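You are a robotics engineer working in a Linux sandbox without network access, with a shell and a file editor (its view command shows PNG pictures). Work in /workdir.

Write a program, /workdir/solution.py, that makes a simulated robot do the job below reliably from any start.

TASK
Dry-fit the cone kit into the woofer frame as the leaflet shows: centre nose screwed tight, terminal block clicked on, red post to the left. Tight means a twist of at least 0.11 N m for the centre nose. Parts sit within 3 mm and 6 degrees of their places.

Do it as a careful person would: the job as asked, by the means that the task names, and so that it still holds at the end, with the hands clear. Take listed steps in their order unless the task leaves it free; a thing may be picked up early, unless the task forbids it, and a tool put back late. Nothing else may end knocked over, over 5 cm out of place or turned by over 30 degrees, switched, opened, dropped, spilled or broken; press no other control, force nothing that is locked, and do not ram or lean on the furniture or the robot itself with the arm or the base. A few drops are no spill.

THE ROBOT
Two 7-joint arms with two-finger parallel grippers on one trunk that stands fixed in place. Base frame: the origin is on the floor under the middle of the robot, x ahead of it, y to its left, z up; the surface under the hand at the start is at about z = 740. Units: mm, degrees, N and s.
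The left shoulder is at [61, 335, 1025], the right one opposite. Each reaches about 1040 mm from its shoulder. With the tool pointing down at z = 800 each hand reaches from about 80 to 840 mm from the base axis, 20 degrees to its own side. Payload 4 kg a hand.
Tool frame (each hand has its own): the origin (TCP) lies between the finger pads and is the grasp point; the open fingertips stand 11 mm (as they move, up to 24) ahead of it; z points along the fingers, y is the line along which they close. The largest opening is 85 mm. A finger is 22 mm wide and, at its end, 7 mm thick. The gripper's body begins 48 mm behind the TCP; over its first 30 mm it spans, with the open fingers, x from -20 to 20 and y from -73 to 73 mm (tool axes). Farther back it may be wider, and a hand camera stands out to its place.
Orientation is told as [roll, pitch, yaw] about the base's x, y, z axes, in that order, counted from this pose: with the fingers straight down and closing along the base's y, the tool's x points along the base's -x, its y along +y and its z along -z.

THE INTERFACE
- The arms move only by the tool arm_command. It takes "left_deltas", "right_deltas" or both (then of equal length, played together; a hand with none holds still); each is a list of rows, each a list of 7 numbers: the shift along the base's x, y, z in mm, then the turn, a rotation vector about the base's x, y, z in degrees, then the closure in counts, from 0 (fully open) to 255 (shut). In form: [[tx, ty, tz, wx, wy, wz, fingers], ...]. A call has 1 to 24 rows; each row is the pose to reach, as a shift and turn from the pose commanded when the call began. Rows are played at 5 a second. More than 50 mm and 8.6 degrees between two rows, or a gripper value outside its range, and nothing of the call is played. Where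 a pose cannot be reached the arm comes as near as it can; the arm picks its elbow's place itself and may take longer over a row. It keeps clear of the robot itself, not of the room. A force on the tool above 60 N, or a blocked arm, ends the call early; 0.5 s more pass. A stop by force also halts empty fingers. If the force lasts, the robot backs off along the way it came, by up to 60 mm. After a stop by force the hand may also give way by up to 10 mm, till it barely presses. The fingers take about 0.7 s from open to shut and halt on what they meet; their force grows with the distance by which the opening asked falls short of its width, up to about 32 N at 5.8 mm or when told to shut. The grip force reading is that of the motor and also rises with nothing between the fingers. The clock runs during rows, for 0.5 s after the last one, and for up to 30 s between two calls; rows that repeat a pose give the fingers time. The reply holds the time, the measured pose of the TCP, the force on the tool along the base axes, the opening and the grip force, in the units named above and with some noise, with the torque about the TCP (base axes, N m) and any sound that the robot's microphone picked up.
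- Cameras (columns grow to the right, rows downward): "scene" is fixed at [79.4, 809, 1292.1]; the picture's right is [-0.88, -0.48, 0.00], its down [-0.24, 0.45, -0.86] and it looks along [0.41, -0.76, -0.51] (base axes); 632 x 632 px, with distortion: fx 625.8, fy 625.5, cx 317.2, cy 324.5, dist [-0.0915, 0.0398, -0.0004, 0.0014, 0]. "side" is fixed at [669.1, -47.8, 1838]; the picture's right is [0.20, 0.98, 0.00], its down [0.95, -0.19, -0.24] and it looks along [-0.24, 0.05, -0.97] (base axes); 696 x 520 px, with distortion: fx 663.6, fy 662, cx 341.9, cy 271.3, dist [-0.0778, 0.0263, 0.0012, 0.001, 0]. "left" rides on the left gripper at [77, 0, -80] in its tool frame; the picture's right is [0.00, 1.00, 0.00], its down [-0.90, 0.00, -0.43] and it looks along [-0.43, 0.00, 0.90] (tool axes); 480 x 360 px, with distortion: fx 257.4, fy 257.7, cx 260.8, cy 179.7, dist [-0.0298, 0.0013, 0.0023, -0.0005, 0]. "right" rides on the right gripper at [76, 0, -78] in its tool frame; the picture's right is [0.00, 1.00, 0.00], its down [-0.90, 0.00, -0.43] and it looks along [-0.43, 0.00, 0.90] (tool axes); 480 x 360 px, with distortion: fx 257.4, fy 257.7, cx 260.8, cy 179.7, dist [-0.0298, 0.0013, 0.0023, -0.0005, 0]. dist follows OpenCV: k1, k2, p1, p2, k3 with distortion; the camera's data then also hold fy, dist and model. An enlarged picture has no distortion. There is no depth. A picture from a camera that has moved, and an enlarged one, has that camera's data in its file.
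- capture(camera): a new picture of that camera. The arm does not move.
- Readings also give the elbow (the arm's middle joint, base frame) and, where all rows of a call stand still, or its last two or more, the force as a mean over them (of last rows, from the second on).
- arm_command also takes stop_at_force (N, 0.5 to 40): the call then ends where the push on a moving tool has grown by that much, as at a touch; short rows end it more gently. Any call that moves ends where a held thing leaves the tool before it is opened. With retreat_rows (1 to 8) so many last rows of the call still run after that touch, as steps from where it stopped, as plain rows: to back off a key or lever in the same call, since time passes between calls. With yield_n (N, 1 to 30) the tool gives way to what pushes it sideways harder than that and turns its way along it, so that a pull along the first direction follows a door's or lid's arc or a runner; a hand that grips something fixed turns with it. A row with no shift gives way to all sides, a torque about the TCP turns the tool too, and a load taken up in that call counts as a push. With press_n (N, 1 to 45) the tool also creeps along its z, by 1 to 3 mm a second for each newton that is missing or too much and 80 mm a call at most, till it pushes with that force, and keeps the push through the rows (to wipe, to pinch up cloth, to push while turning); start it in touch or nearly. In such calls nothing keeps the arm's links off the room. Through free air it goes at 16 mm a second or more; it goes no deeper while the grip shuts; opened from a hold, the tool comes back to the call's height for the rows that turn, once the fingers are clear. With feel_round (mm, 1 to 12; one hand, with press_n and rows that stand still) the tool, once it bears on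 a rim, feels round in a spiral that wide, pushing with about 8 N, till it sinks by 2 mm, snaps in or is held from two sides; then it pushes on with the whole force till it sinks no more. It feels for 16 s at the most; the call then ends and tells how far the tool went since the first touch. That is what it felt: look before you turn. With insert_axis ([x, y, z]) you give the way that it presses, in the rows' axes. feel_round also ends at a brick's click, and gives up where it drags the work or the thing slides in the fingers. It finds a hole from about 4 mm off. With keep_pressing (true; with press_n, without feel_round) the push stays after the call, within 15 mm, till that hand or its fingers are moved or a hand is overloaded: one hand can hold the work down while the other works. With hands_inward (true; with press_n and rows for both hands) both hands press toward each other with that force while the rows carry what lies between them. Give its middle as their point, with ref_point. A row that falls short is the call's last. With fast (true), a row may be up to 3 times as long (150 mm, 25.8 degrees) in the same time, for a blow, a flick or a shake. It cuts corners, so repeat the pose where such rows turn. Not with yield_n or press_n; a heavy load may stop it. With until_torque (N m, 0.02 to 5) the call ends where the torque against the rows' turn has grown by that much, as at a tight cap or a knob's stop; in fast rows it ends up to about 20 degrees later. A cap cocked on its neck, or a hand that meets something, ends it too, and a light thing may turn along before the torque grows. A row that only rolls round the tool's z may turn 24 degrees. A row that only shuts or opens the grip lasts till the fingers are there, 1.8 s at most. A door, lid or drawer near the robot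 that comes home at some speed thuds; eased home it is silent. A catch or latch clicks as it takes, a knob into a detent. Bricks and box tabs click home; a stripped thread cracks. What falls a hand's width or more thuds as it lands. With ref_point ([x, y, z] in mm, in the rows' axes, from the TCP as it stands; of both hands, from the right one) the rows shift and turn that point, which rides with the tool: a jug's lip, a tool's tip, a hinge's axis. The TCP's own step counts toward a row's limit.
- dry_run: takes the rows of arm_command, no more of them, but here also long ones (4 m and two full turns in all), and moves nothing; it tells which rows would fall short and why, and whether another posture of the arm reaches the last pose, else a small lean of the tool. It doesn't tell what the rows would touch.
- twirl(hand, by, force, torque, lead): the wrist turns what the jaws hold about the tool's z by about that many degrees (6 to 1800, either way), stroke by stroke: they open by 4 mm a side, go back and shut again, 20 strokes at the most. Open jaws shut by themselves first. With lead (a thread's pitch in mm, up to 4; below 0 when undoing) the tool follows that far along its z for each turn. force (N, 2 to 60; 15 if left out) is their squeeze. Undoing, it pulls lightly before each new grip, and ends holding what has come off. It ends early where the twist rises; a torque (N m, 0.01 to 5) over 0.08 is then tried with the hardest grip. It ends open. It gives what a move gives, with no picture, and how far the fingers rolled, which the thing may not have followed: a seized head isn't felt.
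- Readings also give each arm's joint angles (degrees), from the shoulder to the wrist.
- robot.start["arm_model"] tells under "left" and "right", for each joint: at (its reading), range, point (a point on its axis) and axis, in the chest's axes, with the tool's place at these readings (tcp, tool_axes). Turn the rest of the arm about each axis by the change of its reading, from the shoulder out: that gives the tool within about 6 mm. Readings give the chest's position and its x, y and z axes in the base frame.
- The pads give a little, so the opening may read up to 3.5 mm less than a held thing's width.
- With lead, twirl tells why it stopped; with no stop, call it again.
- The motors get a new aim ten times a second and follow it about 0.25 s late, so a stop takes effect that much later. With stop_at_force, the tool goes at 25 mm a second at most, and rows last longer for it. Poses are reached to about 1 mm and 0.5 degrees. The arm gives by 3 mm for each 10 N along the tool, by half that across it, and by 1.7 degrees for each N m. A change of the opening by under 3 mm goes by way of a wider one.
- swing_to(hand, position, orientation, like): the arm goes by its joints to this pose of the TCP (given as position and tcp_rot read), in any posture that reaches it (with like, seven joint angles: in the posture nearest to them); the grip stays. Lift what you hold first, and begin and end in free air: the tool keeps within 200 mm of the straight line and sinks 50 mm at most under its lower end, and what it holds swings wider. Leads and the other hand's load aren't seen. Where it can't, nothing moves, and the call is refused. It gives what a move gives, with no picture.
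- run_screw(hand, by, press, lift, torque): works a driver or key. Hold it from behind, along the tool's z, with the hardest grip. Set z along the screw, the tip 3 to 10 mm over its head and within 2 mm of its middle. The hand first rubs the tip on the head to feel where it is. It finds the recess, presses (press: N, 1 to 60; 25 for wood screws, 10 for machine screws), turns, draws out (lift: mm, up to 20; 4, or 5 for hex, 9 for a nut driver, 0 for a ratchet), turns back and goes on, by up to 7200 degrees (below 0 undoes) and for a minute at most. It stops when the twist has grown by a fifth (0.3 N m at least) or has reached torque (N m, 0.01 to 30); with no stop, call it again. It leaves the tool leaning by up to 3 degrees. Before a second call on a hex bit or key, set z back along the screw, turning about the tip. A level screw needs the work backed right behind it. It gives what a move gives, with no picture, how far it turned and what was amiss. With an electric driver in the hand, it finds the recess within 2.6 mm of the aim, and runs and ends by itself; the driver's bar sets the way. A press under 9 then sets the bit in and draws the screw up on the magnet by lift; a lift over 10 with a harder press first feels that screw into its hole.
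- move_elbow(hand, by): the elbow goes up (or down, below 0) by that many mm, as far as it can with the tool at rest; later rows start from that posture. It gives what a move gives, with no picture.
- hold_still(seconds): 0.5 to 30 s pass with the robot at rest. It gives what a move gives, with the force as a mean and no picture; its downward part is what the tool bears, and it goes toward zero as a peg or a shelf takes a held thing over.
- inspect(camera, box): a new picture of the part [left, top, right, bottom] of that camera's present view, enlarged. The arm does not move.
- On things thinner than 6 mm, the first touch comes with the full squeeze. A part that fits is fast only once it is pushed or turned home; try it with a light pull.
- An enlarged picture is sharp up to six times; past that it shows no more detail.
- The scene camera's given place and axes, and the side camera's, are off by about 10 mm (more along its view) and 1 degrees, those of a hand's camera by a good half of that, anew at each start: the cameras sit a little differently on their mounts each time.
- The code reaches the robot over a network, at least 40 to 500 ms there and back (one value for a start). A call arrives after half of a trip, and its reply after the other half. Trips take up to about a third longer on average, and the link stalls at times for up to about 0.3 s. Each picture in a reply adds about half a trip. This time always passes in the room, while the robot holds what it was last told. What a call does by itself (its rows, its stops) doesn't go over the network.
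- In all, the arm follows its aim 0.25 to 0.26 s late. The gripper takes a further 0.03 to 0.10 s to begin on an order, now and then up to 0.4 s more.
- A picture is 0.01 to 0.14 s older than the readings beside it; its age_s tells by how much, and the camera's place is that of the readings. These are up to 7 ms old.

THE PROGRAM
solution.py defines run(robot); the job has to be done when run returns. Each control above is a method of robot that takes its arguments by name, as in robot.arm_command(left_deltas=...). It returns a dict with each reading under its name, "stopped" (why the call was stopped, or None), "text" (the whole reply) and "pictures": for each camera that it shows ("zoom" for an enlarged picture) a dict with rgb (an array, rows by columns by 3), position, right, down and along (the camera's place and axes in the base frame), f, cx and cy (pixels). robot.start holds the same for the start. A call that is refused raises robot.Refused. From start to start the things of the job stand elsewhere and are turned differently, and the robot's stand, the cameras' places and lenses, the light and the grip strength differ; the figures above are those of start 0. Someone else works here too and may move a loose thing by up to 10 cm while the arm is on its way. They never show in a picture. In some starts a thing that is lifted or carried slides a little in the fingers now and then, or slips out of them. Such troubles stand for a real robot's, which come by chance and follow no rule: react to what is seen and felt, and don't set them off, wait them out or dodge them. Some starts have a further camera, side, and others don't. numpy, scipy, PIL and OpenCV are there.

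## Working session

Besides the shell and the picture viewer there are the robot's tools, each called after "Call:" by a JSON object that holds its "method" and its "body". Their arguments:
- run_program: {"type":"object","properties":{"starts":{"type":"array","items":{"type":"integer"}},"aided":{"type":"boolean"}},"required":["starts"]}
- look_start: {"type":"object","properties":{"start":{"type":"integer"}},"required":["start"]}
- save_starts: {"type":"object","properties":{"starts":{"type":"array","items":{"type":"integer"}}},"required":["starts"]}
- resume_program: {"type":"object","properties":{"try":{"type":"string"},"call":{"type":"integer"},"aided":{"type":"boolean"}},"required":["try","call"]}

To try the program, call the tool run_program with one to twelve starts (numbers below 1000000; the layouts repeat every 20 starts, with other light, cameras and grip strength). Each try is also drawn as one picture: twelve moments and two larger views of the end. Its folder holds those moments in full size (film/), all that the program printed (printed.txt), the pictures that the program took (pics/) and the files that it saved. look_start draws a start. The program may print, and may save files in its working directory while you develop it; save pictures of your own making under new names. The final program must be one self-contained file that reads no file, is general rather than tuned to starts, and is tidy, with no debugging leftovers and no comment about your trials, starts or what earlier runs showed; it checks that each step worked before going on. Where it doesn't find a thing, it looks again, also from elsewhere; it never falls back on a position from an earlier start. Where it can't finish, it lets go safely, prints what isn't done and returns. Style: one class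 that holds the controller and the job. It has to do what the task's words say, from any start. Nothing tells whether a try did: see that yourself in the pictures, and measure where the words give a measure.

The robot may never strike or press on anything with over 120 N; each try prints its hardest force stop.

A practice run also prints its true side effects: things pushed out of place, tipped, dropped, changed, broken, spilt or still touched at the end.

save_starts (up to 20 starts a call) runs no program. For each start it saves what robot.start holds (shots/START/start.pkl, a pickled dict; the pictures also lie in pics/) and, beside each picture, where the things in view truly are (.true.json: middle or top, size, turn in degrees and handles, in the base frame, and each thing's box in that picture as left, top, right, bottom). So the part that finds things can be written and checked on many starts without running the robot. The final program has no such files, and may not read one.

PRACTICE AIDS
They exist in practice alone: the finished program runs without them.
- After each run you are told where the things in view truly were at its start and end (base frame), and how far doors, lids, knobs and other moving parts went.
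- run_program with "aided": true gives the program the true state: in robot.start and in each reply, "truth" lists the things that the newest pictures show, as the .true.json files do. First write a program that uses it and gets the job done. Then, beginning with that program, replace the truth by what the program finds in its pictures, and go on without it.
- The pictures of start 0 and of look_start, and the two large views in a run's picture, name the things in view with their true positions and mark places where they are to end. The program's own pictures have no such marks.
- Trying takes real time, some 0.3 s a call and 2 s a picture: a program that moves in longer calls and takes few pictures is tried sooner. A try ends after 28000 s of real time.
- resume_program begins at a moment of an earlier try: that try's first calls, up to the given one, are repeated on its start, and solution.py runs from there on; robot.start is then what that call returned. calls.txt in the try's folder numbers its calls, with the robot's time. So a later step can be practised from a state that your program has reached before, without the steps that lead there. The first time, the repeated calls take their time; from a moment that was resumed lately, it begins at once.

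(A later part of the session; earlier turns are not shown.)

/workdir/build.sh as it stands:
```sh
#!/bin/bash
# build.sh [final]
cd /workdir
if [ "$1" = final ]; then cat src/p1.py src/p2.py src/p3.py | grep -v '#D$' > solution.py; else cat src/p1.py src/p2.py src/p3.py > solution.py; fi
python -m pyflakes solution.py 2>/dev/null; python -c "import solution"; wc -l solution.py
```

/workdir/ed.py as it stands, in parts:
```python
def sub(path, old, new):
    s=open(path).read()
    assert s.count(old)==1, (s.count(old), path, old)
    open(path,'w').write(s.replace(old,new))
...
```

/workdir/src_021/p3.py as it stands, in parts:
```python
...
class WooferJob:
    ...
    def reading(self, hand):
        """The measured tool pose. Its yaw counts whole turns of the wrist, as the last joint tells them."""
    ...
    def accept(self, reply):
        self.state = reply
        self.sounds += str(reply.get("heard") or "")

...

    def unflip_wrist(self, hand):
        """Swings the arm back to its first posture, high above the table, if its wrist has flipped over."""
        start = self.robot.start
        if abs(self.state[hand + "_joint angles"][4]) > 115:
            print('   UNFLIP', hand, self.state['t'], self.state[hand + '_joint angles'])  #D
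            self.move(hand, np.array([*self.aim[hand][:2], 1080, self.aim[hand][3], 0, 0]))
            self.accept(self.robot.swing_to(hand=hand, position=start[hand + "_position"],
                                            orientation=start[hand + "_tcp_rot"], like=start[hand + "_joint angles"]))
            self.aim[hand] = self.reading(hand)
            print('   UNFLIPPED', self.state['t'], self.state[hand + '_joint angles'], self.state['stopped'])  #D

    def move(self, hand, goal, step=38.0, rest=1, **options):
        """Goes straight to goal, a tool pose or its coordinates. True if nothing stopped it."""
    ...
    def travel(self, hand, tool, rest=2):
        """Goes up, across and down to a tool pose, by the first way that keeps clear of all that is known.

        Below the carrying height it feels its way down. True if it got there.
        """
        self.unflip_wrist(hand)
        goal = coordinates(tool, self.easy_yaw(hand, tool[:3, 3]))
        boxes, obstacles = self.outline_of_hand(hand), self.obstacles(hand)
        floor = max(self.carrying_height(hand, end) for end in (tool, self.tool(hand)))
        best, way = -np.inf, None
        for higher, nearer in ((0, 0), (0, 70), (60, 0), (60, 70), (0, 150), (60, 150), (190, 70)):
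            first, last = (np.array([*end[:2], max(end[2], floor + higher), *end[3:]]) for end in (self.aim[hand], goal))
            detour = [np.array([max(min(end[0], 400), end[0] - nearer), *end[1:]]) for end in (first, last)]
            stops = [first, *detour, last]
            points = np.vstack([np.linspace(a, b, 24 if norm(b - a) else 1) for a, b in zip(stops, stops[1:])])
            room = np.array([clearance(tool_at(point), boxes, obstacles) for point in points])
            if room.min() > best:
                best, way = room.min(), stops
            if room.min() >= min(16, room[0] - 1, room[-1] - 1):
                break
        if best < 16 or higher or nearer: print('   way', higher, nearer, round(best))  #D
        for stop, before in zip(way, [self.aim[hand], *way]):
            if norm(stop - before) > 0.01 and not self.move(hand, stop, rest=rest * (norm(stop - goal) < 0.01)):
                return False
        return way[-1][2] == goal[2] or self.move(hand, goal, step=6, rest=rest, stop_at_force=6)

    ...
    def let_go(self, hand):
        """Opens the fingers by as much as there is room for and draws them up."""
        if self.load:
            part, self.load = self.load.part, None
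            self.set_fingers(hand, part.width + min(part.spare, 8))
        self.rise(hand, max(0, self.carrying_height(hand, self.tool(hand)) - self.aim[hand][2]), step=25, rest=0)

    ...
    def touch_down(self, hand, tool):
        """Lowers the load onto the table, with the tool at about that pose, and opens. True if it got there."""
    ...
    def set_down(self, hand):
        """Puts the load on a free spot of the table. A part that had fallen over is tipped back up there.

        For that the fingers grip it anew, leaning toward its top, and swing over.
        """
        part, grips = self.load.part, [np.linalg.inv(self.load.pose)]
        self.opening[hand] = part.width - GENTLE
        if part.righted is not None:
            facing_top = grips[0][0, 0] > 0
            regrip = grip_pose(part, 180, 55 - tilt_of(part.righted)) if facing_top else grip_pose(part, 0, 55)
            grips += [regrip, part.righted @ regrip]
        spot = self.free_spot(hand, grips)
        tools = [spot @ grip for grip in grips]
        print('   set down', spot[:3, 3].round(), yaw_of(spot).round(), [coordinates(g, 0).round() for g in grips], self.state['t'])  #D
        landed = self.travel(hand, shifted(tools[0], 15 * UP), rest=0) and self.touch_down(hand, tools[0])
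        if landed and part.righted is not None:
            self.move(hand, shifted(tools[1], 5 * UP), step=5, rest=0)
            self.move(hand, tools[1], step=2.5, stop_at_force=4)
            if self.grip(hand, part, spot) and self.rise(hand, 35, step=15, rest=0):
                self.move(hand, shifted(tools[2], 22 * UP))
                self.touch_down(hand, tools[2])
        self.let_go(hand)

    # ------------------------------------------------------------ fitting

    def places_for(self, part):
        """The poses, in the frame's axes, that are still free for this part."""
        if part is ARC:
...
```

```bash
cd /workdir && ls runs | tail -20 && grep -h "##\|STOP\|UNFLIP" runs/021_*/printed.txt | cut -c1-230 | head -90; cat src/x_drop.py
```

```text
018_start29
018_start3
018_start30
018_start33
018_start5
018_start7
019_start10
019_start21
019_start26
019_start30
019_start6
019_start9
020_start0
020_start12
020_start3
020_start7
021_start0
021_start12
021_start3
021_start7
   squeeze 3.0 31.9 12.2## dropped 118.2 [('termin', 393, -83, 748, -125, 90)]
## turned 183.5 [('termin', 365, -72, 750, 60, 0)]
## END 193.6 [('termin', 365, -72, 750, 60, 0)]
   squeeze 3.0 25.7 9.0## dropped 230.8 [('voice ', 306, 123, 753, -114, 90)]
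## turned 272.8 [('voice ', 457, -220, 753, -53, 90)]
## turned 335.6 [('voice ', 462, -226, 769, -79, 0)]
## END 346.1 [('voice ', 462, -226, 769, -79, 0)]
   squeeze 3.0 23.0 12.1## dropped 384.0 [('centre', 606, -267, 752, -148, 90)]
## turned 442.5 [('centre', 623, -244, 760, -77, 0)]
## END 454.9 [('centre', 623, -244, 760, -77, 0)]
   squeeze 3.0 31.9 12.7## dropped 493.9 [('termin', 396, -72, 748, -179, 90)]
## turned 561.2 [('termin', 361, -69, 750, 60, 0)]
## END 571.1 [('termin', 361, -69, 750, 60, 0)]
   UNFLIP right 571.1 [55.3, 14.9, 16.7, 100.4, 175.1, -65.5, -48.6]
   UNFLIPPED 594.0 [-37.4, 19.6, -75.7, 88.8, 19.3, 86.3, 141.2] None
   squeeze 3.0 25.9 11.7## dropped 629.9 [('voice ', 407, -245, 753, -160, 90)]
   STOP right 638.1 [ 458.5 -222.6  948.9 -121.    18.6    2.7] 85.2 stopped in row 6 (right hand): the arm was blocked (upper arm on something outside); the commanded pose is now the measured one None
## FAILED the voice coil was not found
## dropped 776.8 [('treble', 593, -92, 750, -25, 0)]
## END 788.3 [('treble', 593, -92, 750, -25, 0)]
## FAILED division by zero
   UNFLIP right 790.9 [40.7, 41.1, 30.7, 61.2, 160.0, -82.5, -40.9]
   UNFLIPPED 804.9 [-37.6, 19.6, -75.7, 88.9, 19.3, 86.2, 141.5] None
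   squeeze 3.0 32.1 7.7## dropped 126.4 [('termin', 272, 69, 748, 73, 90)]
## turned 193.6 [('termin', 418, 143, 750, -121, 0)]
   STOP right 203.0 [ 400.3 -241.   973.8 -124.6   16.4    1.9] 85.3 stopped in row 7 (right hand): the arm was blocked (upper arm on something outside); the commanded pose is now the measured one None
## END 206.3 [('termin', 418, 143, 750, -121, 0)]
## dropped 250.0 [('voice ', 533, 137, 753, -25, 90)]
## turned 307.8 [('voice ', 541, 137, 769, -143, 0)]
## END 318.1 [('voice ', 541, 137, 769, -143, 0)]
   squeeze 3.0 22.7 7.4   STOP right 344.8 [ 512.1 -261.9  885.3 -105.2   -0.1   -0.1] 19.4 stopped in row 5 (right hand): the held thing left the tool; the commanded pose is now the measured one None
   STOP right 345.5 [ 512.6 -263.3  885.5 -105.2   -0.4   -0.1] 19.4 stopped in row 1 (right hand): the held thing left the tool; the commanded pose is now the measured one None
## dropped 349.1 [('centre', 474, -256, 752, -81, 90)]
## END 394.6 [('centre', 474, -256, 752, -81, 90)]
   squeeze 3.0 31.9 7.1## dropped 446.5 [('termin', 404, 140, 748, -32, 90)]
   UNFLIP left 458.2 [36.3, 15.0, 15.8, 100.0, 175.4, -65.6, -48.1]
   UNFLIPPED 486.1 [6.9, 16.7, -24.8, 87.4, 6.9, 77.2, 147.6] None
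## turned 540.0 [('termin', 422, 195, 750, 150, 0)]
## END 548.7 [('termin', 422, 195, 750, 150, 0)]
   squeeze 3.0 26.0 8.0## dropped 591.3 [('voice ', 530, 144, 753, 168, 90)]
## turned 649.1 [('voice ', 541, 137, 769, -33, 0)]
## END 659.4 [('voice ', 541, 137, 769, -33, 0)]
   squeeze 3.0 50.4 5.4## dropped 699.8 [('treble', 321, 60, 750, 85, 0)]
## END 710.1 [('treble', 321, 60, 750, 85, 0)]
## FAILED division by zero
## dropped 133.0 [('termin', 352, -41, 748, -146, 90)]
## turned 205.0 [('termin', 354, -65, 750, 30, 0)]
## END 216.0 [('termin', 354, -65, 750, 30, 0)]
   squeeze 3.0 26.5 8.4## dropped 258.5 [('voice ', 322, 39, 753, -86, 90)]
## turned 323.4 [('voice ', 520, -206, 769, -44, 0)]
## END 335.3 [('voice ', 520, -206, 769, -44, 0)]
   UNFLIP right 335.3 [32.8, 26.6, 26.9, 84.6, 167.7, -71.9, -42.7]
   UNFLIPPED 359.6 [-32.2, 22.9, -75.2, 88.6, 22.5, 85.4, 136.4] None
## dropped 367.3 [('centre', 570, -193, 760, -84, 0)]
## END 369.9 [('centre', 570, -193, 760, -84, 0)]
   squeeze 3.0 32.2 8.5## dropped 407.8 [('termin', 309, 29, 748, 55, 90)]
## turned 476.7 [('termin', 355, -66, 750, -150, 0)]
## END 485.8 [('termin', 355, -66, 750, -150, 0)]
   squeeze 3.0 26.0 8.6## dropped 531.3 [('voice ', 339, 63, 753, 49, 90)]
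## turned 593.8 [('voice ', 447, -156, 769, -151, 0)]
## END 606.1 [('voice ', 447, -156, 769, -151, 0)]
   UNFLIP right 606.1 [33.8, 18.6, 12.6, 94.7, 175.7, -67.3, -49.3]
   UNFLIPPED 623.5 [-32.1, 22.7, -75.0, 88.6, 22.4, 85.3, 136.6] None
   squeeze 3.0 51.5 12.0## dropped 663.4 [('treble', 393, 67, 750, 51, 0)]
## END 673.4 [('treble', 393, 67, 750, 51, 0)]
## FAILED division by zero
   squeeze 3.0 31.9 16.0## dropped 135.6 [('termin', 350, 92, 756, 171, 90)]
## turned 229.0 [('termin', 404, 144, 750, 59, 0)]
## END 240.7 [('termin', 404, 144, 750, 59, 0)]
   squeeze 3.0 26.0 12.2## dropped 285.4 [('voice ', 566, 106, 753, -51, 90)]
## turned 349.8 [('voice ', 473, 186, 769, 151, 0)]
## END 361.8 [('voice ', 473, 186, 769, 151, 0)]
   UNFLIP left 361.8 [28.8, 20.5, 13.0, 92.0, 175.1, -68.2, -48.7]
   UNFLIPPED 379.0 [0.4, 30.4, -34.2, 76.7, 16.9, 77.9, 145.4] None
   squeeze 3.0 22.9 13.4## dropped 420.0 [('centre', 565, -156, 752, -133, 90)]
## turned 492.1 [('centre', 381, 67, 760, -42, 0)]
## END 501.4 [('centre', 381, 67, 760, -42, 0)]
## dropped 547.8 [('termin', 594, 124, 748, 149, 90)]
## turned 629.8 [('termin', 361, -222, 750, -60, 0)]
## END 639.9 [('termin', 361, -222, 750, -60, 0)]
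   squeeze 3.0 26.3 16.3## dropped 682.0 [('voice ', 466, 122, 753, 123, 90)]
## turned 750.1 [('voice ', 473, 187, 769, 7, 0)]
## END 760.7 [('voice ', 473, 187, 769, 7, 0)]
   UNFLIP left 760.7 [28.7, 20.3, 12.9, 92.2, 175.2, -68.1, -48.8]
   UNFLIPPED 775.8 [0.3, 30.4, -34.2, 76.9, 17.0, 77.6, 145.4] None
   squeeze 3.0 50.5 12.3## dropped 816.1 [('treble', 485, -251, 750, 120, 0)]
## END 828.7 [('treble', 485, -251, 750, 120, 0)]
## FAILED division by zero
   UNFLIP right 831.7 [22.4, 19.4, 12.0, 93.5, 175.7, -67.7, -49.3]
   UNFLIPPED 847.5 [-32.5, 20.6, -72.4, 87.7, 19.7, 86.1, 139.9] None


class DropTest(WooferJob):
    def tell(self, name, tag):
        r = self.robot.capture(camera='side' if 'side' in self.robot.start['pictures'] else 'scene')
        print('##', tag, self.state['t'], [(t['name'][:6], *map(int, t['centre']), int(t['yaw']), t['tilt']) for t in r.get('truth', []) if t['name'] == name])

    def tumble(self, part, rng):
        self.search(part, [])
        item = self.choose(part)
        hand = self.hand_for(item.pose[:3, 3])
        self.take_turn(hand)
        ok = self.pick(hand, item)
        self.loose = [o for o in self.loose if o is not item]
        if not ok:
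            self.let_go(hand)
            return item.pose[:3, 3]
        grip = np.linalg.inv(self.load.pose)
        lean = pose_of([0, 0, 0], pitch=0)
        spot = self.free_spot(hand, [grip])
        tool = spot @ grip
        spot = self.free_spot(hand, [grip, tool_pose([0, 0, 70], coordinates(grip, 0)[3], 45)])
        self.travel(hand, shifted(spot @ grip, 70 * UP))
        c = self.aim[hand].copy(); c[4] = rng.uniform(40, 55); c[5] = rng.uniform(-20, 20) * (rng.random() < 0.4); c[2] -= rng.uniform(10, 45)
        self.move(hand, c)
        self.load = None
        self.set_fingers(hand, 70)
        self.play(hand, [self.aim[hand]] * 5)
        self.let_go(hand)
        return spot[:3, 3]

    def recover(self, part, spots):
        for _ in range(5):
            self.search(part, spots)
            item = self.choose(part)
            if item.part is part:
                return
            hand = self.hand_for(item.pose[:3, 3])
            self.take_turn(hand)
            picked, spots = self.pick(hand, item), [item.pose[:3, 3]]
            self.loose = [o for o in self.loose if o is not item]
            if picked:
                self.set_down(hand)
                spots = [self.reading(hand)[:3], *spots]
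            else:
                self.let_go(hand)
            self.tell(part.name, 'turned')

    def run(self):
        rng = np.random.default_rng(int(abs(self.robot.start['left_position'][0] * 10 + self.robot.start['right_position'][1] * 7)))
        self.get_bearings()
        for part in PLAN:
            try:
                spot = self.tumble(part, rng)
                self.tell(part.name, 'dropped')
                self.recover(part, [spot])
                self.tell(part.name, 'END')
            except RuntimeError as e:
                print('## FAILED', e)
        try:
            for part in STEPS if FULL else 1 / 0:
                self.fit_part(part)
            item = [i for i in self.fitted if i.part is ARC][int(rng.integers(4))]
            self.fitted = [o for o in self.fitted if o is not item]
            print('## PERCHED TEST')
            self.fit_part(ARC, [self.frame[self.hand][:3, 3]])
            print('## astray', len(self.astray([item for item in self.fitted if item.part in (ARC, BLOCK)])))
        except (RuntimeError, ZeroDivisionError) as e:
            print('## FAILED', e)
        self.let_go(self.hand)
        self.park(self.hand)


PLAN, FULL = [BLOCK, COIL, NOSE, BLOCK, COIL, TREBLE], False


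def run(robot):
    DropTest(robot).run()
```

```bash
cd /workdir && sed -n 1,45p runs/021_start12/printed.txt | cut -c1-260; ls runs/021_start12; awk '$0 ~ /t=19[0-9]|t=20[0-9]/' runs/021_start12/calls.txt | cut -c1-260 | head -20; head -3 runs/021_start12/calls.txt | cut -c1-200
```

```text
   ELBOW right 34.4 [ 347.1 -282.4 1328.1] 36 [300.6, -242.4, 1356.7] [-0.1 -0.  -0.4  0.1 -0.2  0.1] None
MOUNT right [2.28, -1.3, -1.19, -0.51, -0.35, -0.06] FRAME [430.11, -39.17, 740.0] -0.08 0.263 [0.92, 0.79, 0.96, 0.79, 0.91]
MOUNT left [-2.6, 3.55, -5.67, -0.28, 0.5, 0.08] FRAME [429.25, -40.08, 740.0] 0.0 0.277 [0.74, 0.8, 0.68, 0.77, 0.71]
LOOSE 75.1 [('voice ', 577, 83, 1.0), ('woofer', 550, 319, 1.0), ('treble', 481, -184, 1.0), ('gasket', 526, -356, 1.0), ('gasket', 387, -277, 1.0), ('gasket', 554, -160, 1.0), ('spider', 286, 215, 0.99), ('termin', 645, -293, 0.97), ('gasket', 284, -296, 0.82
terminal block right t 97.9 at [ 645. -293.  796.  -72.    0.   -0.] grip [ 0.  0. 28.  0.  0.  0.] room 25 look q0.98 [ 0.8 -0.6] #18
   squeeze 3.0 32.1 7.7## dropped 126.4 [('termin', 272, 69, 748, 73, 90)]
   search terminal block [274.  68. 740.] [(array([272.,  70.]), 165, 1, 0.77)] #19
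terminal block right t 146.2 at [272.  70. 791. -15.   0.   0.] grip [   0.    0.   26. -180.    0.    0.] room 59 look q0.78 [ 0.8 -0. ] #20
   squeeze 3.0 32.0 8.9   set down [420. 143. 740.] -30.0 [array([  -1.,   -0.,   26., -180.,   -0.,   -0.]), array([   9.,   -0.,   25., -180.,  -22.,    0.]), array([ -15.,   -0.,   24., -180.,   55.,   -0.])] 149.9
   ELBOW right 159.8 [ 387.4 -210.2 1258.6] 127 [223.3, -173.0, 1377.3] [-0.1 -0.2  0.2 -0.3 -0.1  0.2] None
   down 173.6 [-0.1 -0.1 -0.1  0.1 -0.1 -0.1] [63.8, 56.1, 22.7, 73.2, -23.4, 55.1, -66.6] 32.0 stopped in row 9 (right hand): the force on the tool changed
   squeeze 3.0 31.9 9.0   ELBOW right 185.4 [  87.6   38.6 1225.8] 32 [129.3, 22.4, 1247.1] [ 0.5  0.2 -0.2 -0.1 -0.1 -0.1] None
   down 190.4 [-0.   0.1  0.  -0.2  0.1  0.1] [93.5, 74.6, 35.2, 64.5, 19.9, 65.3, -118.7] 31.9 stopped in row 12 (right hand): the force on the tool change
## turned 193.6 [('termin', 418, 143, 750, -121, 0)]
   STOP right 203.0 [ 400.3 -241.   973.8 -124.6   16.4    1.9] 85.3 stopped in row 7 (right hand): the arm was blocked (upper arm on something outside); the commanded pose is now the measured one None
   search terminal block [407. 150. 868.] [(array([417., 143.]), -30, 0, 1.0)] #21
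## END 206.3 [('termin', 418, 143, 750, -121, 0)]
voice coil left t 218.5 at [577.  83. 833.  30.  -0.   0.] grip [ 0.  0. 58. 30.  0.  0.] room 55 look q0.90 [0.5 0.5] #22
   squeeze 3.0 26.5 8.5   ELBOW left 244.4 [ 203.1   40.8 1293. ] 50 [247.0, 115.7, 1334.6] [-0.2  0.2  0.4  0.1  0.1  0.1] None
## dropped 250.0 [('voice ', 533, 137, 753, -25, 90)]
   search voice coil [541. 143. 740.] [(array([531., 135.]), -115, 1, 0.73)] #23
voice coil left t 265.8 at [531. 135. 803.  65.  -0.   0.] grip [   0.    0.   27. -180.    0.    0.] room 35 look q0.77 [0.4 0.3] #24
   squeeze 3.0 26.4 7.4   set down [541. 143. 740.] 90.0 [array([  0.,  -0.,  27., 180.,  -0.,   0.]), array([   9.,   -0.,   26., -180.,  -22.,    0.]), array([  -9.,   -0.,   43., -180.,   55.,   -0.])] 269.8
   down 290.1 [-0.2  0.8 -0.1 -0.2  0.1 -0.1] [13.4, 48.0, -12.7, 91.1, 13.9, 42.4, -122.2] 26.4 stopped in row 8 (left hand): the force on the tool changed 
   squeeze 3.0 26.5 8.9   down 305.0 [ 0.2 -0.2  1.4  0.5  0.1  0.3] [45.8, 73.5, 7.4, 52.1, 31.3, 95.1, -140.4] 26.5 stopped in row 11 (left hand): the force on the tool changed
## turned 307.8 [('voice ', 541, 137, 769, -143, 0)]
   search voice coil [542. 133. 868.] [(array([541., 137.]), 0, 0, 0.96)] #25
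## END 318.1 [('voice ', 541, 137, 769, -143, 0)]
   ELBOW left 321.8 [ 390.1  406.9 1271.4] 110 [295.6, 315.7, 1371.6] [ 0.3  0.1  0.1 -0.1 -0.1  0. ] None
   ELBOW right 327.2 [ 202.3 -579.6 1331.7] 111 [97.0, -410.5, 1435.5] [-0.2  0.1  0.1  0.   0.1  0. ] None
centre nose right t 331.9 at [ 512. -267.  817. -105.    0.    0.] grip [   0.    0.   39. -105.    0.    0.] room 21 look q0.75 [-0.2  5.4] #26
   squeeze 3.0 22.7 7.4   STOP right 344.8 [ 512.1 -261.9  885.3 -105.2   -0.1   -0.1] 19.4 stopped in row 5 (right hand): the held thing left the tool; the commanded pose is now the measured one None
   STOP right 345.5 [ 512.6 -263.3  885.5 -105.2   -0.4   -0.1] 19.4 stopped in row 1 (right hand): the held thing left the tool; the commanded pose is now the measured one None
## dropped 349.1 [('centre', 474, -256, 752, -81, 90)]
   ELBOW right 354.0 [ 297.1 -373.7 1371.3] 51 [213.7, -297.8, 1411.2] [-0.4  0.9  0.4 -0.2  0.2  0.1] None
   search centre nose [274.  68. 740.] [] #27
   perched q0.53 [ 2.3  1.3 68. ] 8.3 #28
   search centre nose [274.  68. 740.] [] #29
   search all centre nose [(array([ 474., -253.]), 0, 0.5)] #37
## END 394.6 [('centre', 474, -256, 752, -81, 90)]
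terminal block left t 420.3 at [417. 143. 796. 150.  -0.   0.] grip [   0.    0.   28. -180.    0.    0.] room 48 look q0.97 [-0.6  0.6] #38
   squeeze 3.0 31.9 7.1## dropped 446.5 [('termin', 404, 140, 748, -32, 90)]
   ELBOW left 449.0 [  47.4  -25.7 1250. ] 83 [158.3, 51.4, 1323.9] [-0.1  0.1 -0.5  0.1 -0.   0.1] None
   search terminal block [420. 168. 740.] [(array([404., 139.]), 58, 1, 0.7)] #39
   UNFLIP left 458.2 [36.3, 15.0, 15.8, 100.0, 175.4, -65.6, -48.1]
calls.txt
film
film.png
log.pkl
pics
printed.txt
solution.py
1 0.9 s arm_command
2 4.7 s arm_command
3 5.4 s arm_command
```

```bash
cd /workdir && ./build.sh && echo ok
```

```text
1462 solution.py
ok
```

```bash
cd /workdir && cat ed.py && python - <<'EOF'
from ed import *
sub(p3, '''    def unflip_wrist(self, hand):
        """Swings the arm back to its first posture, high above the table, if its wrist has flipped over."""
        start = self.robot.start
        if abs(self.state[hand + "_joint angles"][4]) > 115:
            print('   UNFLIP', hand, self.state['t'], self.state[hand + '_joint angles'])  #D
            self.move(hand, np.array([*self.aim[hand][:2], 1080, self.aim[hand][3], 0, 0]))
            self.accept(self.robot.swing_to(hand=hand, position=start[hand + "_position"],
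                                            orientation=start[hand + "_tcp_rot"], like=start[hand + "_joint angles"]))
            self.aim[hand] = self.reading(hand)
            print('   UNFLIPPED', self.state['t'], self.state[hand + '_joint angles'], self.state['stopped'])  #D
''', '''    def restore_posture(self, hand):
        """Swings the arm back to its first posture, high above the table."""
        start = self.robot.start
        print('   UNFLIP', hand, self.state['t'], self.state[hand + '_joint angles'])  #D
        self.move(hand, np.array([*self.aim[hand][:2], 1080, self.aim[hand][3], 0, 0]))
        self.accept(self.robot.swing_to(hand=hand, position=start[hand + "_position"],
                                        orientation=start[hand + "_tcp_rot"], like=start[hand + "_joint angles"]))
        self.aim[hand] = self.reading(hand)
        print('   UNFLIPPED', self.state['t'], self.state[hand + '_joint angles'], self.state['stopped'])  #D
''')
sub(p3, '''        self.unflip_wrist(hand)
        goal =''', '''        if abs(self.state[hand + "_joint angles"][4]) > 115:        # the wrist has flipped over
            self.restore_posture(hand)
        goal =''')
EOF
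grep -n "set_down" src/p3.py
```

```text
def sub(path, old, new):
    s=open(path).read()
    assert s.count(old)==1, (s.count(old), path, old)
    open(path,'w').write(s.replace(old,new))
def between(path, a, b, new):
    s=open(path).read()
    assert s.count(a)==1, (s.count(a), a)
    i=s.index(a); j=s.index(b,i+1)
    open(path,'w').write(s[:i]+new+s[j:])
p1,p2,p3='/workdir/src/p1.py','/workdir/src/p2.py','/workdir/src/p3.py'
660:    def set_down(self, hand):
843:                self.set_down(hand)
889:            self.set_down(self.hand)
```

```bash
cd /workdir && python - <<'EOF'
from ed import *
sub(p3, '''                self.touch_down(hand, tools[2])
        self.let_go(hand)
''', '''                self.touch_down(hand, tools[2])
        left_at = self.reading(hand)[:3]
        self.let_go(hand)
        if part.righted is not None:
            self.restore_posture(hand)
        return left_at
''')
sub(p3, '''        """Puts the load on a free spot of the table. A part that had fallen over is tipped back up there.

        For that the fingers grip it anew, leaning toward its top, and swing over.
        """''', '''        """Puts the load on a free spot of the table and tells where it was let go.

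        A part that had fallen over is tipped back up there: the fingers grip it anew, leaning, and swing over.
        """''')
sub(p3, '''                self.set_down(hand)
                spots = [self.reading(hand)[:3], *spots]
''', '''                spots = [self.set_down(hand), *spots]
''')
sub('src/x_drop.py', '''                self.set_down(hand)
                spots = [self.reading(hand)[:3], *spots]
''', '''                spots = [self.set_down(hand), *spots]
''')
EOF
./build.sh
```

```text
1465 solution.py
```

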